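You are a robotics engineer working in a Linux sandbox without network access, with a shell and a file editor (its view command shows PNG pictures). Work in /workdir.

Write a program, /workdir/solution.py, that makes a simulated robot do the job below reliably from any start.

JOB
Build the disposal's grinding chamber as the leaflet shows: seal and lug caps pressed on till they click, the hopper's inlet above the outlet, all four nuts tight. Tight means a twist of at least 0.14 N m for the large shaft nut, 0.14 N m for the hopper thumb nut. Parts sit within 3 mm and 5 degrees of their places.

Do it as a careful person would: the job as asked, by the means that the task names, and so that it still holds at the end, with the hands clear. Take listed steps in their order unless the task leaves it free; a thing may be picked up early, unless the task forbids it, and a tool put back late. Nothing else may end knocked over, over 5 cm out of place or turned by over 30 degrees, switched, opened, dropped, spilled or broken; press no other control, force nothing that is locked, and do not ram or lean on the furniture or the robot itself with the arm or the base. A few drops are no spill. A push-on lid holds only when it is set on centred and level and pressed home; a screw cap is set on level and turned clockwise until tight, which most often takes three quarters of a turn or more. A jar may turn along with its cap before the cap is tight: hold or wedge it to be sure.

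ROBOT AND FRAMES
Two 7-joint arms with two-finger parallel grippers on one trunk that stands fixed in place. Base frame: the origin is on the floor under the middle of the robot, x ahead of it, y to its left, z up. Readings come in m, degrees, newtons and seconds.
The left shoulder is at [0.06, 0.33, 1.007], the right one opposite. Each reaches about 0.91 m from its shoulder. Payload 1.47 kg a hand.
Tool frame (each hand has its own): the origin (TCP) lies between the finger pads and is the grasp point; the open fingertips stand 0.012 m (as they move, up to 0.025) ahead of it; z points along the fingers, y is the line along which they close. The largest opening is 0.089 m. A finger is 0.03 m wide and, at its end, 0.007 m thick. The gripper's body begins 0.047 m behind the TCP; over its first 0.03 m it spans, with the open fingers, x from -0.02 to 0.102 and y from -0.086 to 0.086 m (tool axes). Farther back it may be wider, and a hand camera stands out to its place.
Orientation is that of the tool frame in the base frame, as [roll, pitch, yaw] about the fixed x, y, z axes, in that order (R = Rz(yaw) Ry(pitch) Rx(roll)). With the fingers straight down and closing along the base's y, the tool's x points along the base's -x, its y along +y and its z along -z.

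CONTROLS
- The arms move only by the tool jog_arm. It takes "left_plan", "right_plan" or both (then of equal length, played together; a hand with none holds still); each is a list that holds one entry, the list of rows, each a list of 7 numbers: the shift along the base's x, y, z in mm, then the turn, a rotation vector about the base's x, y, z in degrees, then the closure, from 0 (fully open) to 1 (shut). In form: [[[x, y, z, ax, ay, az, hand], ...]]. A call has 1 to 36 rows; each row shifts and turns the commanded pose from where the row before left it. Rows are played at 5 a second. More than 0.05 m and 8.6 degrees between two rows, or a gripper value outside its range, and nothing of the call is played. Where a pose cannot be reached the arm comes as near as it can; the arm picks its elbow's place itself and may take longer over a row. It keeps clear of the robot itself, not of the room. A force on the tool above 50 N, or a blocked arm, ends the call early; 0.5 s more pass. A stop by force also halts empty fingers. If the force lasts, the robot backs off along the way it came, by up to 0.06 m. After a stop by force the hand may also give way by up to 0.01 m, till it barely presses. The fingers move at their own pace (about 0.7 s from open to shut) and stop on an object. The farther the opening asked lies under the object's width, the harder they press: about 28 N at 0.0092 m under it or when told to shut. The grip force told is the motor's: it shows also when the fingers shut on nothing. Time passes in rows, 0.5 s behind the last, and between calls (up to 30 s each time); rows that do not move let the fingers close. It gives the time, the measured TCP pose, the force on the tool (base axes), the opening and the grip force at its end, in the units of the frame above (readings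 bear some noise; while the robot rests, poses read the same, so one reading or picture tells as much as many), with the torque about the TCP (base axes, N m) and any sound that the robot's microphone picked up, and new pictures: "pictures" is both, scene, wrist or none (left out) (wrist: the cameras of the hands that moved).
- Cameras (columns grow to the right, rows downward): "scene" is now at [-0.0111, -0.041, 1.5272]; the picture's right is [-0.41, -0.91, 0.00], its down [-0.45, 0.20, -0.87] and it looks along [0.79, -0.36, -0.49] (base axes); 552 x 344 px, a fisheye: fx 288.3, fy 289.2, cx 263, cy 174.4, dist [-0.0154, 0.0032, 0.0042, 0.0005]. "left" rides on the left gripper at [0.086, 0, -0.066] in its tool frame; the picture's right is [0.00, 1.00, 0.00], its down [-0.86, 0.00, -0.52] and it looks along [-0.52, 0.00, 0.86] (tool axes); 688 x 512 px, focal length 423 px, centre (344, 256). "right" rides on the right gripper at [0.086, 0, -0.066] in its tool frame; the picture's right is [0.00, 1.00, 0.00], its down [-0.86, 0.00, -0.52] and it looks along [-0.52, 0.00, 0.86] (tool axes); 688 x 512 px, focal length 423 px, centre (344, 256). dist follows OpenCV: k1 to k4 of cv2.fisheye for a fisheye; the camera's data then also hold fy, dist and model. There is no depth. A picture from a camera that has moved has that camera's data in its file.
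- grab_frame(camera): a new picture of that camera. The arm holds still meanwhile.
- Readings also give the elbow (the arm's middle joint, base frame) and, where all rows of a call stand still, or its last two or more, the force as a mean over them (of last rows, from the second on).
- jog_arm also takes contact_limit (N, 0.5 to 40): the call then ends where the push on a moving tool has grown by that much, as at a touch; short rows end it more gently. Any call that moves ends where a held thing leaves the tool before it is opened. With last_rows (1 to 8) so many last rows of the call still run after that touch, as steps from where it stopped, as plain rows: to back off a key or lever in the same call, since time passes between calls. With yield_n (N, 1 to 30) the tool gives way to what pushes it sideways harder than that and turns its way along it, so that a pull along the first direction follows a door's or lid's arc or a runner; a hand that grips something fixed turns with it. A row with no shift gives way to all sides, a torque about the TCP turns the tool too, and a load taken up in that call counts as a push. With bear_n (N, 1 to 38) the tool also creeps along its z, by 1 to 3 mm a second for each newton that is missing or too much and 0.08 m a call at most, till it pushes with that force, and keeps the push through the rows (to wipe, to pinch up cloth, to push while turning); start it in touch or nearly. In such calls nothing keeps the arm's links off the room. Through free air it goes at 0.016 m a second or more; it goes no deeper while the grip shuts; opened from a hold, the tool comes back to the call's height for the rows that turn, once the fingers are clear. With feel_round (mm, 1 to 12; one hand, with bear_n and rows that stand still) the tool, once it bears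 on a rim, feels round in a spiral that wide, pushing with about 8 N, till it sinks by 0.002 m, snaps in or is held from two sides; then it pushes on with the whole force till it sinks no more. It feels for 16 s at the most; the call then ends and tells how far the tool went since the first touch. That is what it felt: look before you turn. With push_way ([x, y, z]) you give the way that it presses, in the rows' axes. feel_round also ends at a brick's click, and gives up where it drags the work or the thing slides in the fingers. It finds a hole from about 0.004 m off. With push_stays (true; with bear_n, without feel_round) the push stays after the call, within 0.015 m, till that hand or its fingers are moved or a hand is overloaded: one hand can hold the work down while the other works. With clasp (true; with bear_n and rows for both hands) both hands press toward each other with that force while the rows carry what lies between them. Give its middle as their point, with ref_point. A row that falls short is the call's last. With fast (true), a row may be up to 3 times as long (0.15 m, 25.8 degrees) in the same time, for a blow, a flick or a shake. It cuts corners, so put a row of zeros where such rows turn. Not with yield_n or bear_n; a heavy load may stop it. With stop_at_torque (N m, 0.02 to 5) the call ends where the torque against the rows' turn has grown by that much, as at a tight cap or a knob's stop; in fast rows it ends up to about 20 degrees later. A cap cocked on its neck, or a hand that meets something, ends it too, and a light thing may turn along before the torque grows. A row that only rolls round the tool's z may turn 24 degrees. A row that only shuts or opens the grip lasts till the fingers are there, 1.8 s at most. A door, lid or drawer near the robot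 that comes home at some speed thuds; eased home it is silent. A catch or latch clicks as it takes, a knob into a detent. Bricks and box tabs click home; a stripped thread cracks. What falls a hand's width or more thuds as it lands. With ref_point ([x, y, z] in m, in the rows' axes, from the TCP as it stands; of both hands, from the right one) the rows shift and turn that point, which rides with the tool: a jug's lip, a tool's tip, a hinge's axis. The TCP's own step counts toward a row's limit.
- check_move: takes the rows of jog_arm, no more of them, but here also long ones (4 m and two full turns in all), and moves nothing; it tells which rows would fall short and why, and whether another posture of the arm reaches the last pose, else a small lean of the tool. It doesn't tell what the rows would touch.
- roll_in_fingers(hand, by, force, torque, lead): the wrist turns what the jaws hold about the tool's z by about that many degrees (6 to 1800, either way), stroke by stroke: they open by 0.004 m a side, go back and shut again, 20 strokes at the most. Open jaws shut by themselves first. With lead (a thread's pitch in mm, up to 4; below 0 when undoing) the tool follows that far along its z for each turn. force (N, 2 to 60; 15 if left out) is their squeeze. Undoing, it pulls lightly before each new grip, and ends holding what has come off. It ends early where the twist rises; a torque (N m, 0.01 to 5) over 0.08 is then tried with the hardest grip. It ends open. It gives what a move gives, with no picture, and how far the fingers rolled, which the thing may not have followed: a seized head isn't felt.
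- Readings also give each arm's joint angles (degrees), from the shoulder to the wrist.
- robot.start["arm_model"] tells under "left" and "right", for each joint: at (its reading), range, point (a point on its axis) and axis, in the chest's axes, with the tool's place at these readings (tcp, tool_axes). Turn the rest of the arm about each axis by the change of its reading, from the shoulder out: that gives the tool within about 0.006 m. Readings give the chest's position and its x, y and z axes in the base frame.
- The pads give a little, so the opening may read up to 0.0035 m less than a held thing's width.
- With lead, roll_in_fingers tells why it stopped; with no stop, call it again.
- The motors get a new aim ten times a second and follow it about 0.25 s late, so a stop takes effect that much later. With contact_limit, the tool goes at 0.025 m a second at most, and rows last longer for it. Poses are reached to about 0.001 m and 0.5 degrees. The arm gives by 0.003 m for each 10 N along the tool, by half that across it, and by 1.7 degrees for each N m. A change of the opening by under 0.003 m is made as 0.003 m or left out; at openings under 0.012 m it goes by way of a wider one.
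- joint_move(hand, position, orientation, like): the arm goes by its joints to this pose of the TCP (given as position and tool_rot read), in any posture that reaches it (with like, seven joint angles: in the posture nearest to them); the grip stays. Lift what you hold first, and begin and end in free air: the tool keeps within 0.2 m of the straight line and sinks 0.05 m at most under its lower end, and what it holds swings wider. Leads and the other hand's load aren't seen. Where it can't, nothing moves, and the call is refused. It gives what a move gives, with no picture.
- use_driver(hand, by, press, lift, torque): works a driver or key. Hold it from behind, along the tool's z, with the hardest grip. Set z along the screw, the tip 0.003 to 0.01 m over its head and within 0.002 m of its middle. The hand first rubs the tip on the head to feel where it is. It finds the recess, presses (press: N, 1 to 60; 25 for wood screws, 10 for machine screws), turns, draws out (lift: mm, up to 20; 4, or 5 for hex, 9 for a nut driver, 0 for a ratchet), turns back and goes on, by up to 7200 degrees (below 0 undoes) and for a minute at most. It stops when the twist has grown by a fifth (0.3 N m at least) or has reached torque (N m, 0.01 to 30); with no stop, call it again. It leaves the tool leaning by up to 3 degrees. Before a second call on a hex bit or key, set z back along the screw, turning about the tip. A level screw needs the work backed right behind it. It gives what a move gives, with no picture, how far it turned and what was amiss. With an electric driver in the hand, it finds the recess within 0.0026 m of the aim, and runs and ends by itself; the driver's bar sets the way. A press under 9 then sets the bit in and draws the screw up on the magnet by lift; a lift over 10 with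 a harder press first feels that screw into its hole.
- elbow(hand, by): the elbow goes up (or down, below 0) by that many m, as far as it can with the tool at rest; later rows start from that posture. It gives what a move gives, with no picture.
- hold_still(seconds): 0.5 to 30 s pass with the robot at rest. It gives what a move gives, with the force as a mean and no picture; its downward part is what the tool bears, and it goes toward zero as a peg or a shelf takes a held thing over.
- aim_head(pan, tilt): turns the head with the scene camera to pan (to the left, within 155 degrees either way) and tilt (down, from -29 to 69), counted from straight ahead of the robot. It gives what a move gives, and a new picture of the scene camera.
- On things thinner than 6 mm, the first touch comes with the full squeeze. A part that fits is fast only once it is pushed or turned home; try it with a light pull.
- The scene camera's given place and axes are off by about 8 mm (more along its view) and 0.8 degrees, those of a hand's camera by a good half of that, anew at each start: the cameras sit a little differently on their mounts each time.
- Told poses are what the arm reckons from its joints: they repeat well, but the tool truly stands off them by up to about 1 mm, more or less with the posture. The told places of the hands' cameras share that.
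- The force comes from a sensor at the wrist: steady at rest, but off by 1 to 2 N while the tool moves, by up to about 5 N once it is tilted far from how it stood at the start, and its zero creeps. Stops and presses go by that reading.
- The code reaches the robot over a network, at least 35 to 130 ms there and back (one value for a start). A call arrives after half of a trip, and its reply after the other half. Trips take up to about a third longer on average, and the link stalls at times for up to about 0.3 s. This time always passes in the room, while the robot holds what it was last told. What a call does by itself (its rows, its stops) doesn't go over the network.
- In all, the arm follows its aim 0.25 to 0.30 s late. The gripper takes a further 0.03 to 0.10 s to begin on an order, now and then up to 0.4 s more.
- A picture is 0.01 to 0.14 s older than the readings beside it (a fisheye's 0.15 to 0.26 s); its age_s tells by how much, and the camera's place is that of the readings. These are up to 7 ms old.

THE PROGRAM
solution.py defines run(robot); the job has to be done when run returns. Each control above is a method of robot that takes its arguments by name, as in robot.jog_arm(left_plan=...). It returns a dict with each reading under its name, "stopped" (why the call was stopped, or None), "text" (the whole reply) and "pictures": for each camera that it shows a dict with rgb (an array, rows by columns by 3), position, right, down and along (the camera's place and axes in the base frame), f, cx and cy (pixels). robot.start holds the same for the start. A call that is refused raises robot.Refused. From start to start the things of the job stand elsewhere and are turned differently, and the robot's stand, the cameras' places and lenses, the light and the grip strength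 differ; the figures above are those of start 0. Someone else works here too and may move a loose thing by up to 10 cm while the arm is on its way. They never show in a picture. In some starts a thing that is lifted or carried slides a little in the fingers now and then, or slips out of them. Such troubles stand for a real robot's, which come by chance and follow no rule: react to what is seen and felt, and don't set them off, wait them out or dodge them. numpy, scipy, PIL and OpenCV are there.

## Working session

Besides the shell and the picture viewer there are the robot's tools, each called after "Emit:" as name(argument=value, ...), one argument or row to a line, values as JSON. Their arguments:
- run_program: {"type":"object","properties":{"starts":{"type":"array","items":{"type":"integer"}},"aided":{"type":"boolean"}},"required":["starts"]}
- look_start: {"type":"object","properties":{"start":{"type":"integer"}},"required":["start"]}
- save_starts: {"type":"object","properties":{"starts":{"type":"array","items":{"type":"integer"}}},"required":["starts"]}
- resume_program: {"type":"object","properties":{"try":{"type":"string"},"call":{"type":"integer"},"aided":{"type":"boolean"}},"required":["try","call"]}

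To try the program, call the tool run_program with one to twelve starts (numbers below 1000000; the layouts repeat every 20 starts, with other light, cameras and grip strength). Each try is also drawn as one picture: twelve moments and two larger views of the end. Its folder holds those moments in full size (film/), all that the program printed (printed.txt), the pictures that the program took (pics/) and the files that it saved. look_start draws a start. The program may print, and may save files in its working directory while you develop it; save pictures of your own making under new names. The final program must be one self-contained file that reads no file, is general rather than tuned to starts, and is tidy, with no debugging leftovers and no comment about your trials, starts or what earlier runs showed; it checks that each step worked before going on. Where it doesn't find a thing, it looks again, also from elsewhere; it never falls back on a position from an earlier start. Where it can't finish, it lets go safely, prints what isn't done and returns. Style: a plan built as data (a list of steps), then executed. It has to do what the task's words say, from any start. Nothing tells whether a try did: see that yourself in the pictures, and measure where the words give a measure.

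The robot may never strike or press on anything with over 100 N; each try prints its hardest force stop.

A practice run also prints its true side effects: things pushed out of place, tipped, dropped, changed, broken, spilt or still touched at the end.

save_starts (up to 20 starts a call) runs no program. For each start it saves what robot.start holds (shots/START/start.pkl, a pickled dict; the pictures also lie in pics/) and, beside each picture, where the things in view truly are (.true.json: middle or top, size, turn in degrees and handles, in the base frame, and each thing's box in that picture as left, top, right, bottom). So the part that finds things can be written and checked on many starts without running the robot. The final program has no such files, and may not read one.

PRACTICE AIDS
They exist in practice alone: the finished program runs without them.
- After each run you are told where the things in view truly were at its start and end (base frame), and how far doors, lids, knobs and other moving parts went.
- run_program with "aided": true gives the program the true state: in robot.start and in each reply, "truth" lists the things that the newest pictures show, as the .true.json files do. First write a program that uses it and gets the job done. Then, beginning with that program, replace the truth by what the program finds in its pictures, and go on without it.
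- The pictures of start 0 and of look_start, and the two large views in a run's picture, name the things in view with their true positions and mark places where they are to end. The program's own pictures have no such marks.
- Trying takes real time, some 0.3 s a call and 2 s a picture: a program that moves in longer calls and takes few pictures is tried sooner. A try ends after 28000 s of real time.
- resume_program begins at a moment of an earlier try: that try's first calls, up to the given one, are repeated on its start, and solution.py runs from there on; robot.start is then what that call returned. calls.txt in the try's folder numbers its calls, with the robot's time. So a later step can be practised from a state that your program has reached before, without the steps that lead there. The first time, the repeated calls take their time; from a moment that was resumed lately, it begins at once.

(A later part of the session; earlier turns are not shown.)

```bash
cd /workdir/src; cat a_geometry.py b_catalogue.py
```

```text
"""Builds the grinding chamber of a waste disposal as its leaflet shows.

Every part is known by its shape and found by fitting that shape's edges to the hand cameras' pictures.
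Lengths are in mm, angles in degrees, and poses are 4x4 matrices in the base frame.
"""
import re
from copy import copy
from dataclasses import dataclass
from functools import lru_cache

import cv2
import numpy as np
from scipy.spatial.transform import Rotation

inv, norm = np.linalg.inv, np.linalg.norm
UP = np.array([0.0, 0.0, 1.0])


class Trouble(Exception):
    """Something did not go as intended."""


# ---------------------------------------------------------------- geometry

def spin(vector):
    return Rotation.from_rotvec(vector, degrees=True).as_matrix()


def unspin(matrix):
    return Rotation.from_matrix(matrix).as_rotvec(degrees=True)


def frame(place=(0, 0, 0), axes=np.eye(3)):
    pose = np.eye(4)
    pose[:3, :3], pose[:3, 3] = axes, place
    return pose


def level(place=(0, 0, 0), yaw=0.0):
    return frame(place, spin(yaw * UP))


def shifted(pose, by):
    return frame(pose[:3, 3] + by, pose[:3, :3])


def apply(pose, points):
    return points @ pose[:3, :3].T + pose[:3, 3]


def heading(angle):
    angle = np.radians(angle)
    return np.stack([np.cos(angle), np.sin(angle), 0 * angle], -1)


def bearing(vector):
    return float(np.degrees(np.arctan2(vector[1], vector[0])))


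def yaw_of(pose):
    return bearing(pose[:3, 0])


def tilt_of(pose):
    return float(np.degrees(np.arccos(np.clip(pose[2, 2], -1, 1))))


def wrap(angle, period=360):
    return (angle + period / 2) % period - period / 2


def apart(a, b):
    """Level distance between two poses."""
    return float(norm(a[:2, 3] - b[:2, 3]))


def attitude(azimuth, lean=0.0):
    """Axes of a tool that points down, its camera toward the azimuth and its fingers leaning that way."""
    return spin(azimuth * UP) @ spin([0, -lean, 0]) @ np.diag([1.0, -1.0, -1.0])


class Round:
    """A tube. `show` lists its edges that can be seen: top, bottom, sides, the hole's top and its low end."""

    def __init__(self, radius, low, high, hole=0.0, at=np.eye(4), show="tbsh", rough=False):
        self.radius, self.low, self.high, self.hole = radius, low, high, hole
        self.at, self.back, self.show, self.rough = at, inv(at), show, rough

    def edges(self, eye):
        for mark, radius, z in (("t", self.radius, self.high), ("b", self.radius, self.low),
                                ("h", self.hole, self.high), ("l", self.hole, self.low)):
            if mark in self.show and radius:
                angles = np.linspace(0, 360, int(12 + 1.8 * radius), endpoint=False)
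                yield radius * heading(angles) + z * UP, heading(angles + 90)
        if "s" in self.show:
            half = np.degrees(np.arccos(min(1.0, self.radius / norm(eye[:2]))))
            heights = np.linspace(self.low, self.high, 7 + int((self.high - self.low) / 4))[1:-1, None] * UP
            for side in (-half, half):
                yield self.radius * heading(bearing(eye) + side) + heights, np.tile(UP, (len(heights), 1))

    def hides(self, points, eye, skin=0.2):
        rays = eye - points
        ends = np.clip((np.array([[self.low + skin], [self.high - skin]]) - points[:, 2]) / (rays[:, 2] + 1e-9), 0, 1)
        first, last = ends.min(0), ends.max(0)
        start, way = points[:, :2], rays[:, :2]
        nearest = np.clip(-(start * way).sum(1) / ((way * way).sum(1) + 1e-9), first, last)
        off = [norm(start + way * t[:, None], axis=1) for t in (nearest, first, last)]
        return (last > first) & (off[0] < self.radius - skin) & (np.maximum(off[1], off[2]) > self.hole + skin)

    def gap(self, points):
        off = norm(points[:, :2], axis=1)
        across = np.maximum(off - self.radius, self.hole - off) if self.hole else off - self.radius
        return np.maximum(across, np.maximum(self.low - points[:, 2], points[:, 2] - self.high))

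    def skin(self):
        ring = self.radius * heading(np.linspace(0, 360, int(8 + self.radius / 2), endpoint=False))
        return np.concatenate([ring + z * UP for z in np.linspace(self.low, self.high, 3)])


class Slab:
    """A prism over a convex, counterclockwise outline. `show` lists its top and bottom edges that can be seen.

    If it is `joined` to another solid, the side that closes the outline shows no edge.
    """

    def __init__(self, outline, low, high, at=np.eye(4), show="tb", rough=False, joined=False):
        self.joined, self.corners = joined, np.c_[np.array(outline, float), np.zeros(len(outline))]
        self.low, self.high, self.at, self.back, self.show, self.rough = low, high, at, inv(at), show, rough
        self.sides = np.roll(self.corners, -1, 0) - self.corners
        outward = np.cross(self.sides, UP) / norm(self.sides, axis=1)[:, None]
        self.normals = np.r_[outward, [UP, -UP]]
        self.offsets = np.r_[(outward * self.corners).sum(1), high, -low]

    def rim(self, spacing):
        counts = np.ceil(norm(self.sides, axis=1) / spacing).astype(int)
        counts[-1] *= not self.joined
        shares = np.concatenate([(np.arange(n) + 0.5) / n for n in counts if n])[:, None]
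        sides = np.repeat(self.sides, counts, 0)
        return np.repeat(self.corners, counts, 0) + shares * sides, sides / norm(sides, axis=1)[:, None]

    def edges(self, eye):
        points, ways = self.rim(np.sqrt(norm(self.sides, axis=1).max()) / 2)
        for mark, z in (("t", self.high), ("b", self.low)):
            if mark in self.show:
                yield points + z * UP, ways

    def hides(self, points, eye, skin=0.2):
        slopes = (eye - points) @ self.normals.T + 1e-9
        crossings = (self.offsets - skin - points @ self.normals.T) / slopes
        return np.where(slopes < 0, crossings, 0).max(1) < np.where(slopes > 0, crossings, 1).min(1).clip(None, 1)

    def gap(self, points):
        return (points @ self.normals.T - self.offsets).max(1)

    def skin(self):
        rim = np.r_[self.corners, self.rim(3 + norm(self.sides, axis=1).max() / 15)[0]]
        return np.concatenate([rim + z * UP for z in np.linspace(self.low, self.high, int(2 + (self.high - self.low) / 15))])


def box(xs, ys, zs, **more):
    (x0, x1), (y0, y1) = sorted(xs), sorted(ys)
    return Slab([(x0, y0), (x1, y0), (x1, y1), (x0, y1)], *sorted(zs), **more)


def mirrored(half):
    """The outline that has these corners, given outward along x, on either side of the x axis."""
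    return [(x, -y) for x, y in half] + half[::-1]


class Shape:
    """A rigid set of solids."""

    def __init__(self, *solids):
        self.solids = solids
        self.skin = np.concatenate([apply(s.at, s.skin()) for s in solids])
        self.radius, self.size = norm(self.skin[:, :2], axis=1).max(), norm(self.skin, axis=1).max()
        self.low, self.high = self.skin[:, 2].min(), self.skin[:, 2].max()

    def placed(self, pose):
        """Its solids, moved to a pose."""
        for solid in map(copy, self.solids):
            solid.at = pose @ solid.at
            solid.back = inv(solid.at)
            yield solid

    def edges(self, eye, rough):
        """Points and directions of the edges that face the eye; the rough ones only serve to find the shape."""
        found = [(apply(s.at, points), ways @ s.at[:3, :3].T) for s in self.solids if rough or not s.rough
                 for points, ways in s.edges(apply(s.back, eye))]
        points, ways = (np.concatenate(column) for column in zip(*found))
        open_ = ~self.hides(points, eye)
        return points[open_], ways[open_]

    def hides(self, points, eye):
        return np.any([s.hides(apply(s.back, points), apply(s.back, eye)) for s in self.solids], 0)

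    def gap(self, points):
        return np.min([s.gap(apply(s.back, points)) for s in self.solids], 0)


# ---------------------------------------------------------------- the things of the job

@dataclass(eq=False)
class Grip:
    """How a kind of part is held."""
    width: float                # opening of the fingers on it
    tips: float                 # height of the fingertips over its underside
    offset: float = 0.0         # from its axis to the wall that is pinched; 0 to hold it across
    slack: float = 10.0         # how much wider the fingers open around it
    squeeze: float = 15.0       # how far under its width they are told to shut
    lean: float = 25.0          # the most that the tool may lean
    step: float = 15.0          # the azimuths at which it can be held are multiples of this
    soft: bool = False          # whether it squashes in the fingers

    @property
    def wide(self):
        return self.width + self.slack


@dataclass(eq=False)
class Kind:
    name: str
    shape: Shape
    period: float = 0.0         # the turn after which it looks the same; 0 if it is round
    hue: float | None = None    # None if it is grey or black
    face: tuple = (0, 0, 0)     # inner radius, outer radius and height of a face that shows its colour
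    likes: tuple = (0,)         # turns after which it looks nearly the same
    grip: Grip | None = None

    @property
    def big(self):
        return self.shape.radius > 40


@dataclass(eq=False)
class Thing:
    kind: Kind
    pose: np.ndarray
    score: float = 0.0          # the share of its edges in view that the pictures show
    support: float = 0.0        # how many more of them they show than chance would

    def __post_init__(self):
        self.shape = self.kind.shape

    @property
    def place(self):
        return self.pose[:3, 3]

    def gap(self, points):
        return self.shape.gap(apply(inv(self.pose), points))


STUDS = [level(92 * heading(angle), angle) for angle in (90, 210, 330)]
PINS = [level((x, 0, 0)) for x in (-31, 31)]
FLANGE = 121.0                  # the motor's origin is the top of its flange, this far above the table
TRAY_FLOOR = 4.0
STICKS = 12.0
FINGER = 15.0                   # half of a finger's width


def ears(low, high, root):
    return [Slab(mirrored([root, (95.8, 10.5), (102.8, 4.8)]), low, high, level(yaw=yaw_of(stud)), joined=True)
            for stud in STUDS]


def pipe(radius, height, start, end):
    return Round(radius, start, end, at=frame(height * UP, spin([90, 0, 0])), show="ts", rough=True)


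def mark(radius, height, at=np.eye(4)):
    """A circle that is drawn on a face."""
    return Round(radius, height - 0.01, height, radius, at, show="t")


TRAY = [box((-125, 125), (-165, 165), (0, TRAY_FLOOR), show=""),
        *[box((121 * s, 124 * s), (-155, 155), (0, 11), show="t") for s in (-1, 1)],
        *[box((-115, 115), (160.5 * s, 163.5 * s), (0, 11), show="t") for s in (-1, 1)]]
RACK = np.array([-35.5, -90.0, STICKS])     # the middle of the two sticks on the hopper's tray


MOTOR = Kind("motor", Shape(
    Round(69.05, -5.8, 0, show="tb"), Round(49.17, 0, 3.55, 44.06, show="tbhl"),
    Round(8.7, 0, 8.8), Round(6.2, 8.8, 19, show="s"), Round(6.2, 19, 39, show=""),
    Round(4, 39, 49.2, show="s"), Round(3, 49.2, 50.1, show="t"),
    *ears(-5.8, 0, (66.7, 17.5)),
    *[solid for stud in STUDS for solid in (
        Round(8.9, 0, 8, at=stud), Round(2.85, 8, 25.3, at=stud, show="s"), Round(2.1, 25.3, 26.1, at=stud, show="t"))],
    Round(64.4, -32.2, -5.8, show="b", rough=True), Round(63.3, -103.5, -32.2, show="bs", rough=True), pipe(14.3, -18, 60, 87.5),
    box((-100, 100), (-100, 100), (-FLANGE, -103.5), show="t", rough=True)), period=360, likes=(0, 120, 240))
PARTS_TRAY = Kind("parts tray", Shape(*TRAY), period=180)
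HOPPER_TRAY = Kind("hopper tray", Shape(*TRAY, *[
    box((-65, 65), (y - 2.8, y + 2.8), (TRAY_FLOOR - STICKS, 0), at=level(RACK), show="") for y in (-35, 35)]), period=180)

SEAL = Kind("shaft seal", Shape(Round(17.9, 0, 8.8, 9.6, show="tbshl"), mark(15.6, 8.8), mark(12.9, 8.8)), hue=135, face=(10, 17.5, 9),
            grip=Grip(36, 1.5, squeeze=4, lean=0, soft=True))
SPACER = Kind("shaft spacer", Shape(Round(13, 0, 10, 6.8, show="tbshl")), hue=218, face=(8, 12, 10),
              grip=Grip(25.5, 1.5, lean=15))
FLYWHEEL = Kind("flywheel", Shape(
    Round(47, 0, 4), Round(14, 4, 20, 6.75, show="tbs"),
    *[solid for pin in PINS for solid in (Round(3.45, 4, 13, at=pin), Round(2.5, 13, 19, at=pin, show="ts"))],
    *[mark(2.6, 4, level(39 * heading(side + angle))) for side in (90, 270) for angle in range(-40, 41, 20)]),
    period=180, face=(16, 44, 4), grip=Grip(26.4, 5.5, lean=40))
SHAFT_NUT = Kind("shaft nut", Shape(Round(12.3, 0, 12.1, 4.25, show="th"), Round(12.8, 3, 11.2, 5, show="bs")),
                 hue=42, face=(6, 12, 12), grip=Grip(26, 3, lean=0))
LUG = Kind("swivel lug", Shape(Round(8.5, 0, 9, 4, show="tbsl"), mark(4.5, 9), Slab(mirrored([(6.2, 5.8), (15.3, 4.15)]), 0, 9, joined=True)),
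           period=360, face=(5, 7.5, 9), grip=Grip(16.8, 1.5, lean=15, step=180))
CAP = Kind("lug cap", Shape(Round(7.45, 0, 9.15), Round(6.5, 9.15, 10, show="t")), hue=22, face=(1, 6, 10), grip=Grip(14.8, 1.5, lean=0))
RING = Kind("grind ring", Shape(Round(54, 0, 36, 50.35, show="tbshl")), face=(51.5, 53, 36),
            grip=Grip(5.5, 24.5, offset=51.2, slack=11, lean=15))
GASKET = Kind("body gasket", Shape(Round(63.7, 1.4, 8.1, 54.65, show="tbshl"), Round(63, 0, 1.4, 55.5, show="")), hue=6, face=(57, 62, 8),
              grip=Grip(10.7, 1.5, offset=58.5, lean=0))
HOPPER = Kind("hopper", Shape(
    Round(68, 0, 5, 55, show="tbs"), Round(58.5, 5, 60, 55, show="tbs"),
    *[Round(58.5 - 4 * k, 60 + 5.75 * (k - 1), 60 + 5.75 * k, 37.8, show="") for k in (1, 2, 3, 4)],
    Round(42.5, 83, 105, 37.8), *ears(0, 5, (65.6, 17.7)),
    *[mark(4.35, 5, stud) for stud in STUDS], pipe(10.4, 45.7, 58, 85.3)),
    period=360, face=(39, 41.5, 105), likes=(0, 120, 240), grip=Grip(83.5, 89, slack=5.5))
THUMB_NUT = Kind("thumb nut", Shape(Round(10.4, 0, 12, 3.35, show="th"), Round(10.9, 3, 11.2, 5, show="bs"), mark(6.5, 12)),
                 face=(4.5, 9.5, 12), grip=Grip(22, 3, lean=0))


def fingertips(opening):
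    """How far the fingertips stand ahead of the TCP."""
    return float(np.sqrt(52 ** 2 - (opening - 20) ** 2 / 4) - 27)


@lru_cache(None)
def hand_kind(opening, whole=False):
    tip, half = fingertips(opening), opening / 2
    fingers = [solid for s in (-1, 1) for solid in (
        box((-FINGER, FINGER), (s * half, s * (half + 7)), (tip - 17, tip)),
        box((-FINGER, FINGER), (s * half, s * (half + 13)), (tip - 45, tip - 17)),
        box((-FINGER, FINGER), (s * half, s * (half + 26)), (tip - 58, tip - 45)),
        box((-FINGER, FINGER), (s * half, s * max(64, half + 42)), (-75, tip - 58)))]
    body = [box((-20, 26), (-52, 52), (-110, -47)), Round(42, -300, -110),
            box((-57, -20), (-22, 22), (-122, -78)), box((72, 104), (-17, 17), (-100, -60))]
    return Kind("hand", Shape(*fingers, *(body if whole else [])))
```

```bash
cd /workdir/src; cat c_vision.py e_bench.py
```

```text
# ---------------------------------------------------------------- vision

WIDE = (5, 4, 3, 2, 1.5, 1, 1)  # pixels within which a fit looks for edges, round by round, if it starts from a poor guess


class View:
    """A picture, with the camera's pose corrected by the error of its mount."""

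    def __init__(self, picture, mount=np.eye(4), hand=None):
        axes = Rotation.from_matrix(np.array([picture[name] for name in ("right", "down", "along")]).T).as_matrix()
        self.told, self.mount, self.hand = frame(1000 * np.array(picture["position"]), axes), mount, hand
        self.focal = np.array([picture["f"], picture.get("fy", picture["f"])])
        self.centre = np.array([picture["cx"], picture["cy"]]) - 0.5
        self.fisheye = picture.get("dist")
        self.rgb = np.asarray(picture["rgb"], np.float32)
        self.image = cv2.GaussianBlur(np.log(self.rgb + 25), (0, 0), 0.7)

    @property
    def pose(self):
        return self.told @ self.mount

    @property
    def eye(self):
        return self.pose[:3, 3]

    def project(self, points):
        seen = apply(inv(self.pose), points)
        flat = seen[..., :2] / np.maximum(seen[..., 2:], 1.0)
        if self.fisheye is not None:
            off = norm(flat, axis=-1, keepdims=True) + 1e-9
            angle = np.arctan(off)
            flat = flat / off * angle * np.polyval([*self.fisheye[::-1], 1], angle ** 2)
        return flat * self.focal + self.centre

    def within(self, pixels, border=4):
        return ((pixels > border) & (pixels < np.array(self.rgb.shape[1::-1]) - 1 - border)).all(-1)

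    def shows(self, points, others):
        """Which of the points lie in the picture and behind nothing."""
        shown = self.within(self.project(points))
        for thing in [*others, *([self.hand] if self.hand else [])]:
            back = inv(thing.pose)
            if shown.any():
                shown[shown] = ~thing.shape.hides(apply(back, points[shown]), apply(back, self.eye))
        return shown

    def sample(self, image, pixels, how=cv2.INTER_LINEAR):
        return cv2.remap(image, pixels.astype(np.float32), None, how, borderMode=cv2.BORDER_REPLICATE)

    def colours(self, grid):
        """Hue, saturation and brightness at a grid of points, with the picture's colour cast taken out."""
        some = self.rgb[::4, ::4] + 5
        white = 255 * np.median(some / some.mean(2, keepdims=True), (0, 1))
        return cv2.split(cv2.cvtColor(self.sample(self.rgb, self.project(grid)) / white, cv2.COLOR_RGB2HSV))

    def nearest_edges(self, points, ways, width):
        """For each point of an edge: the edge's normal in the picture, the pixel where it shows, and how clearly."""
        pixels = self.project(points)
        along = self.project(points + 0.1 * ways) - pixels
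        along /= norm(along, axis=1)[:, None] + 1e-12
        normals = along[:, ::-1] * [-1, 1]
        steps = np.arange(-np.ceil(2.5 * width) - 1.5, np.ceil(2.5 * width) + 1.6, 0.5)
        lines = pixels[:, None] + normals[:, None] * steps[:, None]
        profile = sum(self.sample(self.image, lines + side * along[:, None], cv2.INTER_CUBIC) for side in (-1, 0, 1)) / 3
        slope = norm(profile[:, 2:] - profile[:, :-2], axis=2) / np.sqrt(3)
        before, here, after, steps = slope[:, :-2], slope[:, 1:-1], slope[:, 2:], steps[2:-2]
        clear = ((here >= before) & (here > after)) * here ** 2 / (here ** 2 + 0.02 ** 2)
        best = np.arange(len(points)), (clear * here ** 0.3 * np.exp(-0.5 * (steps / (1.3 * width)) ** 2)).argmax(1)
        fine = 0.25 * (before[best] - after[best]) / (before[best] - 2 * here[best] + after[best] - 1e-9)
        return normals, pixels + normals * (steps[best[1]] + fine.clip(-0.5, 0.5))[:, None], clear[best]

    def edge_map(self, grid):
        """Edges on a level grid of points, as vectors of twice their direction, at most 1 long."""
        pixels = self.project(grid)
        spacing = norm(pixels[len(grid) // 2, len(grid) // 2] - pixels[len(grid) // 2, len(grid) // 2 - 1])
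        image = self.sample(cv2.GaussianBlur(self.image, (0, 0), 0.3 + 0.35 * spacing), pixels)
        dx, dy = (cv2.Sobel(image, -1, *order, scale=1 / 8) for order in ((0, 1), (1, 0)))
        doubled = np.stack([(dy * dy - dx * dx).mean(2), -2 * (dx * dy).mean(2)], -1)
        doubled *= (self.within(pixels) / (norm(doubled, axis=2) + 0.025 ** 2))[..., None].astype(np.float32)
        return doubled


def fit(kind, pose, views, slack, others=(), widths=(3, 2, 1.5, 1, 1), joint=None, mount_slack=0.0, rough=False):
    """Moves a shape until its edges lie on those of the pictures, and tells how well they do.

    `slack` is the expected error of the pose along and about the axes of the frame `joint`, or else the base's;
    `mount_slack` is that of the camera's mount, which is corrected in the views.
    """
    spread = np.r_[slack, np.zeros(6) + mount_slack] + 1e-4
    joint, total = frame(pose[:3, 3]) if joint is None else joint, np.zeros(12)
    axes, pivot = joint[:3, :3], joint[:3, 3]
    for width in widths:
        slopes, misses, weights, count = [], [], [], 0
        for view in views:
            points, ways = kind.shape.edges(apply(inv(pose), view.eye), rough)
            points, ways = apply(pose, points), ways @ pose[:3, :3].T
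            shown = view.shows(points, others)
            count += len(points)
            if shown.any():
                points, camera = points[shown], view.pose[:3, :3]
                normals, found, clear = view.nearest_edges(points, ways[shown], width)
                pixels = view.project(points)
                push = np.stack([((view.project(points + 0.01 * e) - pixels) * normals).sum(1) * 100 for e in np.eye(3)], 1)
                slopes.append(np.c_[push @ axes, np.radians(np.cross(points - pivot, push) @ axes),
                                    -push @ camera, -np.radians(np.cross(points - view.eye, push) @ camera)])
                misses.append(((pixels - found) * normals).sum(1))
                weights.append(clear)
        if not slopes:
            return Thing(kind, pose)
        slopes, misses, weights = np.concatenate(slopes), np.concatenate(misses), np.concatenate(weights)
        step = np.zeros(12)
        for _ in range(5):
            trust = slopes.T * weights / (1 + ((misses + slopes @ step) / (0.6 * width)) ** 2) / max(1, width) ** 2
            step = -np.linalg.solve(trust @ slopes + np.diag(spread ** -2), trust @ misses + total * spread ** -2)
        total += step
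        pose = frame(pivot + axes @ step[:3], spin(axes @ step[3:6])) @ frame(-pivot) @ pose
        pivot = pivot + axes @ step[:3]
        for view in views:
            view.mount = view.mount @ frame(step[6:9], spin(step[9:]))
    matched = float(weights @ (abs(misses + slopes @ step) < 1))
    return Thing(kind, pose, matched / max(len(misses), 0.2 * count), matched - 0.3 * len(misses))


def search(kind, view, centre, reach, yaws=None, count=1):
    """The likeliest poses of an upright thing within `reach` of a point, at that point's height."""
    shape = kind.shape
    cell = float(np.clip(norm(view.eye - centre) / view.focal[0] * (1 + shape.radius / 100), 0.7, 4))
    if yaws is None:
        yaws = np.arange(0, kind.period, np.degrees(2 * cell / shape.radius)) if kind.period else [0.0]
    half, pad = int(reach / cell) + 1, int(shape.radius / cell) + 2
    line = np.arange(-half - pad, half + pad + 1) * cell
    grid = np.stack(np.meshgrid(line, line, [0.0], indexing="ij"), -1)[:, :, 0] + centre
    edges_at = lru_cache(None)(lambda height: np.moveaxis(view.edge_map(grid + height * UP), 2, 0).copy())
    size = 2 * half + 1
    best, best_yaw = np.full((size, size), -1, np.float32), np.zeros((size, size))
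    for yaw in yaws:
        pose = level(centre, yaw)
        points, ways = shape.edges(apply(inv(pose), view.eye), True)
        chosen = np.flatnonzero(abs(ways[:, 2]) < 0.01)
        chosen = chosen[np.linspace(0, len(chosen) - 1, min(len(chosen), 160)).astype(int)]
        total = np.zeros((size, size), np.float32)
        for point, way in zip(points[chosen] @ pose[:3, :3].T, ways[chosen] @ pose[:3, :3].T):
            i, j = np.round(point[:2] / cell).astype(int) + pad
            window = edges_at(round(point[2]))[:, i:i + size, j:j + size]
            total += window[0] * np.float32(way[0] ** 2 - way[1] ** 2) + window[1] * np.float32(2 * way[0] * way[1])
        better = total / len(chosen) > best
        best[better], best_yaw[better] = total[better] / len(chosen), yaw
    poses, room = [], int(min(shape.radius, 12) / cell)
    for _ in range(count):
        i, j = np.unravel_index(best.argmax(), best.shape)
        if best[i, j] > 0.05:
            poses.append(level(grid[i + pad, j + pad], best_yaw[i, j]))
        best[max(0, i - room):i + room + 1, max(0, j - room):j + room + 1] = -1
    return poses


# ---------------------------------------------------------------- the bench: what is where

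USUAL_TABLE = 740.0             # where the search begins; the motor's fit then gives the height
TRAY_DISTANCE = 290.0           # about how far to the sides of the motor the search for the trays begins
RESTS = {"left": (300, 410), "right": (300, -340)}
HEADROOM = 45.0
FOUND = 0.45                    # share of a shape's edges that must show in a picture
MOUNT_SLACK = np.array([5, 5, 5, 0.6, 0.6, 0.6])
CALIBRATION_VIEWS = [           # turn from the arm's line, lean, distance, and how far aside the camera aims
    (0, 25, 330, 0), (-60, 15, 240, 60), (-120, 0, 220, 0), (0, 0, 220, -70), (0, 35, 230, 70), (60, 15, 300, -80), (120, 0, 220, 0)]
SURVEY_VIEWS = [                # turn from the arm's line, distance, and how far beyond the tray's middle the camera aims
    (0, 410, 0), (0, 280, -70), (0, 300, 50), (45, 410, 0), (45, 280, -70), (0, 410, -130), (0, 410, 100)]
SEARCH_VIEWS = [                # turn from the arm's line, and how far ahead and inward of the last known place it aims
    (0, 0, 0), (45, 0, 0), (0, -150, 0), (0, 0, 170), (45, -60, -170), (0, 120, 0)]


def has_colour(thing, view):
    inner, outer, height = thing.kind.face
    face = np.linspace(inner, outer, 6)[:, None, None] * heading(np.arange(0, 360, 15.0)) + height * UP
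    hue, saturation, _ = view.colours(apply(thing.pose, face))
    if thing.kind.hue is None:
        return np.mean(saturation > 0.33) < 0.3
    least, share = (0.4, 0.3) if thing.kind.hue < 60 else (0.2, 0.1)    # the trays themselves are of a warm colour
    return np.mean((saturation > least) & (abs(wrap(hue - thing.kind.hue)) < 30)) > share


def resting_slack(kind):
    return [3, 3, 0.3 if kind.grip else 4, 0, 0, 4 * bool(kind.period)]


def refine(kind, pose, views, others, turns):
    """Fits a resting thing to the views, after the one of the turns that they bear out best."""
    fits = [fit(kind, pose @ level(yaw=turn), views, resting_slack(kind), others, rough=True) for turn in turns]
    return max(fits, key=lambda thing: thing.support)


def orient(tray, view):
    """Turns a tray end for end if the colour of the wooden sticks shows at its other end."""
    sticks = RACK + np.array([[(x, y, 0) for x in range(-65, 66, 3)] for y in (-38, -35, -32, 32, 35, 38)])
    tray.pose = max((tray.pose, tray.pose @ level(yaw=180)), key=lambda pose: np.prod(view.colours(apply(pose, sticks))[1:], 0).mean())


def sort_out(claims, wanted, known):
    """One thing for each of the wanted kinds, as far as they are found; of two parts in one place the clearer counts."""
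    found, wanted = [], list(wanted)
    for thing in sorted(claims, key=lambda claim: -claim.score):
        rivals = [other for other in (*found, *known) if other.kind.grip and thing.kind.grip]
        alone = all(apart(thing.pose, other.pose) > 0.8 * max(thing.shape.radius, other.shape.radius) for other in rivals)
        if alone and thing.score > FOUND and thing.kind in wanted:
            wanted.remove(thing.kind)
            found.append(thing)
    return found


class Bench:
    def __init__(self, robot):
        self.robot = robot
        self.arms = [Arm(robot, side) for side in ("left", "right")]
        self.motor, self.trays, self.loose, self.fitted = None, [], [], []
        self.active = None      # the arm that is over the bench
        self.main = None        # the arm that is best placed between the motor and the parts tray

    @property
    def table(self):
        return self.motor.place[2] - FLANGE if self.motor else USUAL_TABLE

    def things(self, *but):
        return [t for t in (self.motor, *self.trays, *self.loose, *self.fitted) if t and t not in but]

    def nearest_arm(self, point):
        return min(self.arms, key=lambda arm: norm(arm.shoulder[:2] - point[:2]))

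    def move_motor(self, pose):
        change = pose @ inv(self.motor.pose)
        for thing in (self.motor, *self.fitted):
            thing.pose = change @ thing.pose

    def clearance(self, shape, poses, things, most=10.0):
        """For each pose, the least gap between the shape and the things or the table."""
        poses = np.reshape(poses, (-1, 4, 4))
        points = shape.skin @ poses[:, :3, :3].transpose(0, 2, 1) + poses[:, None, :3, 3]
        gaps = np.minimum(points[..., 2] - self.table, most)
        for thing in things:
            near = points[..., 2] < thing.place[2] + thing.shape.high + most
            near[near] = norm(points[near][:, :2] - thing.place[:2], axis=1) < thing.shape.radius + most
            if near.any():
                gaps[near] = np.minimum(gaps[near], thing.gap(points[near]))
        return gaps.min(1)

    def settled(self, kind, pose):
        """The pose at the height at which the thing rests there: on the table, a tray or the tray's sticks."""
        if not kind.grip:
            return pose
        height = 0.0
        for tray in self.trays:
            local = apply(inv(tray.pose), pose[:3, 3])
            if (abs(local[:2]) < (125, 165)).all():
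                racked = tray.kind is HOPPER_TRAY and kind.big and norm(local[:2] - RACK[:2]) < 30
                height = STICKS if racked else TRAY_FLOOR
        return shifted(pose, (self.table + height - pose[2, 3]) * UP)

    # getting about

    def rest(self, arm):
        self.travel(arm, frame((*RESTS[arm.side], self.table + 330), attitude(0)), alone=False)

    def aloft(self, arm, pose):
        """A pose over this one in which the hand and its load are above everything."""
        points = apply(pose, hand_kind(round(arm.opening), True).shape.skin)
        if arm.load:
            points = np.r_[points, apply(pose @ arm.hold, arm.load.shape.skin)]
        top = max([t.place[2] + t.shape.high for t in self.things(arm.load)], default=USUAL_TABLE + 200)
        lacking = top + HEADROOM - points[:, 2].min()
        return arm.drawn_in(shifted(pose, lacking * UP)) if lacking > 5 else pose

    def travel(self, arm, goal, opening=None, alone=True):
        """Brings the tool to a pose by way of the free air above the bench, with the other arm out of its way."""
        if alone and self.active is not arm:
            self.rest(next(other for other in self.arms if other is not arm))
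            self.active = arm
        here = arm.pose
        if (start := self.aloft(arm, here)) is not here:
            arm.glide(start)
        arm.swing(end := self.aloft(arm, goal))
        if opening is not None:
            arm.open_to(opening)
        if end is not goal:
            arm.glide(goal)

    def overlook(self, arm, point, distance=410.0, turn=0.0):
        self.travel(arm, arm.vantage(point, turn, 25, distance))
        return arm.look()

    # finding things

    def claims(self, kind, view, centre, reach, others, yaws=None):
        """All that might be a thing of this kind, resting near a point."""
        found = [refine(kind, self.settled(kind, pose), [view], others, kind.likes if yaws is None else (0,))
                 for pose in search(kind, view, centre, reach, yaws, 14 if kind.shape.radius < 20 else 3)]
        return [thing for thing in found if thing.score > FOUND and (not kind.grip or has_colour(thing, view))]

    def detect(self, kind, view, centre, reach, but=(), yaws=None):
        """The clearest thing of a kind near a point that is not yet known, if there is one."""
        others = self.things(*but)
        return next(iter(sort_out(self.claims(kind, view, centre, reach, others, yaws), [kind], others)), None)

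    def glimpse_motor(self):
        """Where the head camera sees the motor's wooden board."""
        grid = np.stack(np.meshgrid(np.arange(150, 1100, 5.0), np.arange(-900, 900, 5.0), [self.table], indexing="ij"), -1)[:, :, 0]
        for pan in (None, 0, -40, 40):
            if pan is not None:
                for arm in self.arms:
                    self.rest(arm)
                self.active = None
            reply = self.robot.start if pan is None else self.robot.aim_head(pan=pan, tilt=50)
            view = View(reply["pictures"]["scene"])
            hue, saturation, value = view.colours(grid)
            wood = (abs(hue - 32) < 12) & (saturation > 0.35) & (value > 0.12)
            wood &= view.within(view.project(grid)) & (norm(grid[..., :2], axis=2) < 1050)
            wood = cv2.morphologyEx(wood.astype(np.float32), cv2.MORPH_OPEN, np.ones((3, 3)))
            share = cv2.GaussianBlur(cv2.blur(wood, (41, 41), borderType=cv2.BORDER_CONSTANT), (0, 0), 3)
            if share.max() > 0.1:
                yield grid.reshape(-1, 3)[share.argmax()]

    def calibrate(self, arm, thing):
        """Finds the error of the camera's mount from views all round a thing, and the thing's pose with it."""
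        for _ in range(3):
            views = []
            for turn, lean, distance, aside in CALIBRATION_VIEWS:
                aim = thing.place + aside * heading(arm.radial(thing.place) + turn + 90)
                self.travel(arm, arm.vantage(aim, turn, lean, distance))
                views.append(arm.look())
            result = calibrated(thing, views, self.things(thing))
            if result.score > 0.55:
                thing.pose, arm.mount, arm.calibrated = result.pose, views[0].mount, True
                print("CAL", arm.side, arm.mount[:3, 3].round(2), unspin(arm.mount[:3, :3]).round(2), result.place.round(2), round(yaw_of(result.pose), 2), round(result.score, 2))  # dbg
                return
            self.relocate(thing, arm)
        raise Trouble(f"the {arm.side} camera could not be calibrated")

    def find_motor(self):
        for point in self.glimpse_motor():
            arm = self.main = self.nearest_arm(point + TRAY_DISTANCE / 2 * heading(bearing(point) - 90))
            for turn in (0, -50):
                self.motor = self.detect(MOTOR, self.overlook(arm, point + FLANGE * UP, 330, turn), point + FLANGE * UP, 130)
                if self.motor:
                    return self.calibrate(arm, self.motor)
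        raise Trouble("the motor was not found")

    def survey(self, side, tray_kind, kinds):
        """Finds a tray beside the motor and the parts that belong on it."""
        tray = Thing(tray_kind, level(self.motor.place - FLANGE * UP + TRAY_DISTANCE * heading(bearing(self.motor.place) + side)))
        arm = self.nearest_arm(tray.place)
        orient(tray, self.relocate(tray, arm))
        self.trays = [other for other in self.trays if other.kind is not tray_kind] + [tray]
        if not arm.calibrated:
            sample = Thing(kinds[0], tray.pose)
            self.relocate(sample, arm)
            self.calibrate(arm, sample)
        views, claims = [], []
        for turn, distance, beyond in SURVEY_VIEWS:
            view = self.overlook(arm, tray.place + beyond * heading(arm.radial(tray.place)), distance, turn * arm.outward)
            if not views:
                lying = level((*tray.place[:2], self.table), yaw_of(tray.pose))
                tray.pose = fit(tray_kind, lying, [view], [3, 3, 0, 0, 0, 4], self.things(tray), (8, 6, 4, 3, 2)).pose
                orient(tray, view)
            views = [*views[-2:], view]
            claims += [t for kind in dict.fromkeys(kinds) for t in self.claims(kind, view, tray.place + TRAY_FLOOR * UP, 220, self.things())]
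            found = sort_out([refine(t.kind, t.pose, views, self.things(), t.kind.likes) for t in claims], kinds, self.loose)
            print("  SURVEY", len(found), "of", len(kinds), " ".join(f"{t.kind.name.split()[-1]}{t.score:.2f}" for t in found))  # dbg
            if len(found) == len(kinds) and len(views) > 1:
                self.loose += found
                return
        raise Trouble("not all of its parts were found")

    def assembly(self):
        """The motor with all that is fitted to it, as one kind of thing."""
        solids = [solid for thing in (self.motor, *self.fitted) for solid in thing.shape.placed(inv(self.motor.pose) @ thing.pose)]
        return Kind(MOTOR.name, Shape(*solids), period=360, likes=MOTOR.likes)

    def relocate(self, thing, arm=None):
        """Finds a thing anew, first where it was and then farther off, and returns the view that shows it."""
        is_motor, place = thing is self.motor, self.settled(thing.kind, thing.pose)[:3, 3]
        kind, moving = (self.assembly(), (thing, *self.fitted)) if is_motor else (thing.kind, (thing,))
        arm = arm or min(self.arms, key=lambda arm: (not arm.calibrated, norm(arm.shoulder - place)))
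        for turn, ahead, inward in SEARCH_VIEWS:
            centre = place + (ahead, -arm.outward * inward, 0)
            view = self.overlook(arm, centre, 330 if is_motor else 410, turn * arm.outward)
            if found := self.detect(kind, view, centre, 150, but=moving):
                if is_motor:
                    self.move_motor(found.pose)
                thing.pose = found.pose
                return view
        raise Trouble(f"the {thing.kind.name} was not found")


def calibrated(thing, views, others):
    """Fits one pose of the thing and one error of the camera's mount to all the views."""
    kind, yaw = thing.kind, yaw_of(thing.pose)
    places = np.array([(search(kind, view, thing.place, 25, [yaw]) or [thing.pose])[0][:3, 3] for view in views])
    slopes, misses = [], []
    for view, place in zip(views, places):
        across = np.eye(3) - np.outer(place - view.eye, place - view.eye) / norm(place - view.eye) ** 2
        slopes.append(across @ np.c_[np.eye(3)[:, :2], -view.pose[:3, :3]])
        misses.append(across @ (place - thing.place))
    step = np.linalg.lstsq(np.r_[np.concatenate(slopes), 0.1 * np.eye(5)], np.r_[np.concatenate(misses), np.zeros(5)], rcond=None)[0]
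    for view in views:
        view.mount = view.mount @ frame(step[2:])
    slack = np.array([5, 5, 0.7 if kind.grip else 10, 0, 0, 2 * bool(kind.period)])
    return fit(kind, shifted(thing.pose, [*step[:2], 0]), views, slack, others, (4, 4, 3, 3, 2, 2, 1.5, 1, 1), mount_slack=MOUNT_SLACK)
```

```bash
cd /workdir/src; cat f_work.py
```

```text
# ---------------------------------------------------------------- moving parts about

REACH_MARGIN = 8.0
HOVER = 8.0


def grasp(grip, azimuth, lean, side=0):
    """The pose of the tool on a part, in the part's frame."""
    axes, lean = attitude(azimuth, lean), np.radians(lean)
    end = side * grip.offset * axes[:, 1] + (grip.tips + FINGER * np.sin(lean)) * UP + 4 * np.tan(lean) * heading(azimuth)
    return frame(end - fingertips(grip.width) * axes[:, 2], axes)


@dataclass
class Route:
    """How to take a part to a pose: the tool's pose on the part, in the part's frame, when it takes it and when it lets go."""
    cost: float
    arm: Arm = None
    take: np.ndarray = None
    give: np.ndarray = None


class Mover(Bench):
    berth = None                # where the last part was picked up

    def strain(self, arm, tools, opening, lift, obstacles):
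        """How awkward each pose of the tool is; infinite where it can't be reached or the hand has no room on its way down."""
        tools = np.array(tools)
        joints, fine = arm.solve(tools)
        fine &= arm.reaches([shifted(t, lift * UP + REACH_MARGIN * heading(arm.radial(t[:3, 3]))) for t in tools])
        costs = np.full(len(tools), np.inf)
        if fine.any():
            tools, roll = tools[fine], abs(joints[fine, 6])
            gaps = np.min([self.clearance(hand_kind(round(opening), True).shape, [shifted(t, height * UP) for t in tools], obstacles, 4.0)
                           for height in np.arange(2.5, 3 + 2 * lift, 25)], 0)
            aside = arm.outward * (tools[:, :3, :3] @ WRIST) @ heading(arm.radial(tools[0, :3, 3]) + 90)
            costs[fine] = np.where(gaps > 1.5, 3 * (4 - gaps), np.inf) + 0.02 * roll + 0.1 * (roll - 120).clip(0) + 0.1 * aside.clip(0)
        return costs

    def route(self, part, goal, lift, most_lean, facing=None, start=None):
        """The easiest way to take a part to the goal pose. `facing` names the arms that may, and their azimuths there."""
        grip, start = part.kind.grip, part.pose if start is None else start
        starts = np.arange(0, 360, grip.step)
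        others, opening, best = self.things(part), grip.wide, Route(np.inf)
        for arm in facing or self.arms:
            if max(norm(pose[:2, 3] - arm.shoulder[:2]) for pose in (start, goal)) > 880:
                continue
            ends = np.array([facing[arm] - yaw_of(goal)]) if facing else starts
            misfit = np.where(abs(wrap(starts[:, None] - ends, part.kind.period)) > 1, np.inf, 0) if part.kind.period else 0
            for lean in np.arange(0, most_lean + 1, 5):
                base = lean + 40 * (not arm.calibrated) + 20 * (arm is not self.nearest_arm(start[:3, 3]))
                for side in ((-1, 1) if grip.offset else (0,)) if base < best.cost else ():
                    takes, gives = ([grasp(grip, a, lean, side) for a in angles] for angles in (starts, ends))
                    taking = self.strain(arm, start @ takes, opening, 40, [*others, Thing(part.kind, start)])
                    if np.isfinite(taking).any():
                        costs = base + misfit + taking[:, None] + self.strain(arm, goal @ gives, opening - 2, lift, others)
                        i, j = np.unravel_index(costs.argmin(), costs.shape)
                        if costs[i, j] < best.cost:
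                            best = Route(costs[i, j], arm, takes[i], gives[j])
        return best

    def free_spots(self, part):
        """Places on the trays where a part can be set down, the easiest to reach first."""
        spots = [apply(tray.pose, np.array([x, y, TRAY_FLOOR])) for tray in self.trays
                 for x in range(-90, 91, 30) for y in range(-120, 121, 30)]
        if part.shape.radius > 55:
            spots += [apply(tray.pose, RACK) for tray in self.trays if tray.kind is HOPPER_TRAY]
        room = Shape(Round(min(part.shape.radius, 70) + 2, 2, 30), Round(min(part.shape.radius + 25, 70), 9, 30))
        spots = [spot for spot in spots if self.clearance(room, level(spot), self.things(part))[0] > 0
                 and all(norm(spot[:2] - other.place[:2]) > part.shape.radius + 15 for other in self.loose if other is not part)]
        return sorted(spots, key=lambda spot: norm(spot - self.nearest_arm(spot).shoulder) + 0.3 * norm(spot - part.place))

    def prepare(self, part, goal, lift, facing):
        """A route for a part to the goal. If no one grasp will do, the part is first set down nearer."""
        if not (route := self.route(part, goal, lift, part.kind.grip.lean, facing)).arm:
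            stage, first = self.staging(part, goal, lift, facing)
            self.pick(part, first)
            self.set_down(first.arm, stage)
            if not (route := self.route(part, goal, lift, part.kind.grip.lean, facing)).arm:
                raise Trouble(f"the {part.kind.name} is out of reach")
        if not route.arm.calibrated:
            self.calibrate(route.arm, self.motor)
        return route

    def staging(self, part, goal, lift, facing):
        spots = self.free_spots(part)
        for spot in spots[:3] + spots[3::6]:
            options = []
            for yaw in np.arange(0, part.kind.period or 1, 30):
                stage = level(spot, yaw_of(goal) + yaw)
                if self.clearance(part.shape, shifted(stage, 2 * UP), self.things(part))[0] > 1:
                    onward = self.route(part, goal, lift, part.kind.grip.lean, facing, stage)
                    if onward.arm and (first := self.route(part, stage, 40, 25)).arm:
                        options.append((first.cost + onward.cost, stage, first))
            if options:
                return min(options, key=lambda option: option[0])[1:]
        raise Trouble(f"the {part.kind.name} is out of reach")

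    def spot(self, part, view, reach):
        """Updates the pose of a loose part that should be about where it was."""
        yaw = yaw_of(part.pose)
        found = self.detect(part.kind, view, part.place, reach, but=(part,), yaws=yaw + np.arange(-6, 7, 3) * bool(part.kind.period))
        if not found or abs(wrap(yaw_of(found.pose) - yaw)) > 15:
            raise Trouble(f"the {part.kind.name} is no longer where it was")
        print("  spot", (found.place - part.place).round(2), round(wrap(yaw_of(found.pose) - yaw), 1), round(found.score, 2))  # dbg
        part.pose = found.pose

    def pick(self, part, route):
        arm, grip = route.arm, part.kind.grip
        print("PICK", part.kind.name, arm.side, "cost", round(route.cost, 1), "lean", round(180 - tilt_of(route.take)), "az", round(yaw_of(part.pose @ route.take)), float(arm.readings["clock"]))  # dbg
        height = part.shape.high - grip.tips + 14
        self.travel(arm, self.aloft(arm, part.pose @ route.take), grip.wide)
        self.spot(part, arm.look(), 12)
        arm.glide(shifted(part.pose @ route.take, max(height, 40) * UP))
        arm.feel(shifted(part.pose @ route.take, height * UP), 4)
        self.spot(part, arm.look(), 8)
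        goal = part.pose @ route.take
        if not arm.feel(shifted(goal, (height - 10) * UP), 4) and arm.feel(goal):
            print("  touched", (arm.pose[:3, 3] - goal[:3, 3]).round(1))  # dbg
            arm.rise(1.0)
        if arm.pose[2, 3] > goal[2, 3] + 4:
            raise Trouble(f"the fingers don't get round the {part.kind.name}")
        self.shut(arm, grip)
        self.berth = self.settled(part.kind, part.pose)
        arm.load, arm.hold = part, inv(shifted(goal, (arm.pose[2, 3] - goal[2, 3]) * UP)) @ goal @ inv(route.give)
        arm.taken = None
        self.gauge(arm, arm.look())
        arm.rise(40)
        self.gauge(arm, arm.look())

    def gauge(self, arm, view):
        """Measures how the part sits in the fingers, and checks that it has not slid far in them."""
        part, kind = arm.load, arm.load.kind
        if not arm.grips:
            raise Trouble(f"the {kind.name} has slipped out of the fingers")
        squashed = arm.pose @ np.diag([1, arm.opening / kind.grip.width if kind.grip.soft else 1, 1, 1])
        pinch = level(apply(arm.pose, (fingertips(kind.grip.width) - 4) * UP), yaw_of(arm.pose))

        def after(turn, down, slack):
            pose = pinch @ frame(-down * UP, spin(turn)) @ inv(pinch) @ squashed @ arm.hold
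            return fit(kind, pose, [view], [2, 0.5, *slack, 2 * bool(kind.period)], self.things(part), WIDE, pinch)

        seen = after((0, 0, 0), 0, (1, 0.7, 0.7) if kind.big else (0, 0.3, 0.3))
        if arm.taken:
            slid = ([after((tilt, 0, 0), down, (2, 2, 2)) for tilt, down in ((0, -3), (0, 3), (0, 6), (-5, 0), (5, 0))] if kind.big else
                    [after((0, tilt, 0), 0, (0, 0.3, 8)) for tilt in (-15, 0, 15)])
            seen = max([seen, *(t for t in slid if t.support > (1.6 if kind.big else 1.1) * seen.support)], key=lambda t: t.support)
        hold = inv(squashed) @ seen.pose
        hold = frame(hold[:3, 3], spin(unspin(hold[:3, :3])))
        arm.taken = arm.taken or Thing(kind, hold, seen.score)
        change = inv(arm.taken.pose) @ hold
        print("  firm", (hold[:3, 3] - arm.taken.place).round(1), round(tilt_of(change), 1), round(seen.score, 2))  # dbg
        if seen.score < max(0.35, 0.7 * arm.taken.score) or norm(change[:3, 3]) > (9 if kind.big else 1.6) or tilt_of(change) > 4:
            raise Trouble(f"the {kind.name} has slid in the fingers")
        part.pose, arm.hold = arm.pose @ hold, hold

    def shut(self, arm, grip):
        """Shuts the fingers, and checks that what they hold has the right width."""
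        for more in (0, 3):
            arm.open_to(grip.width - grip.squeeze - more)
            arm.settle()
            if arm.grips:
                break
        print("  grip", round(arm.opening, 1), arm.reading("finger_force"), arm.reading("force"))  # dbg
        if not (arm.grips and -2.8 - 4 * grip.soft < arm.opening - grip.width < 2.8):
            arm.open_to(grip.wide)
            raise Trouble("it is not between the fingers")

    def take_hold(self, arm, tool, grip):
        """Lowers the open fingers round something that is on the motor, and shuts them."""
        if arm.feel(tool, 3) and arm.pose[2, 3] > tool[2, 3] + 3:
            raise Trouble("the fingers don't get round it")
        self.shut(arm, grip)

    def let_go(self, arm, grip, height=30.0):
        arm.load = None
        arm.open_to(grip.wide - 2)
        arm.rise(height, 6)

    def set_down(self, arm, pose):
        part, goal = arm.load, pose @ inv(arm.hold)
        self.travel(arm, shifted(goal, 40 * UP))
        arm.feel(shifted(goal, -3 * UP))
        self.let_go(arm, part.kind.grip)
        part.pose = pose

    def put_aside(self, arm):
        """Sets the held part down where it came from, or else on a free spot that the hand can reach as it holds it."""
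        part, others = arm.load, self.things(arm.load)
        for place in [self.berth[:3, 3], *self.free_spots(part)]:
            poses = [level(place, yaw_of(self.berth) + turn) for turn in range(0, 360, 15)]
            costs = self.strain(arm, [pose @ inv(arm.hold) for pose in poses], part.kind.grip.wide, 40, others)
            costs[self.clearance(part.shape, [shifted(pose, 2 * UP) for pose in poses], others) < 0.5] = np.inf
            if np.isfinite(costs).any():
                return self.set_down(arm, poses[costs.argmin()])
        raise Trouble(f"there is no room to put the {part.kind.name} down")

    def free_hand(self, arm):
        """Draws the hand straight up from what it was at, and puts down what it still holds."""
        arm.settle()
        if not (arm.load and arm.grips):
            arm.load = None
            arm.open_to(arm.opening + 8)
        if arm.feel(self.aloft(arm, arm.pose), 4, 9) and arm.load:
            self.let_go(arm, arm.load.kind.grip)
        if arm.load:
            self.put_aside(arm)
```

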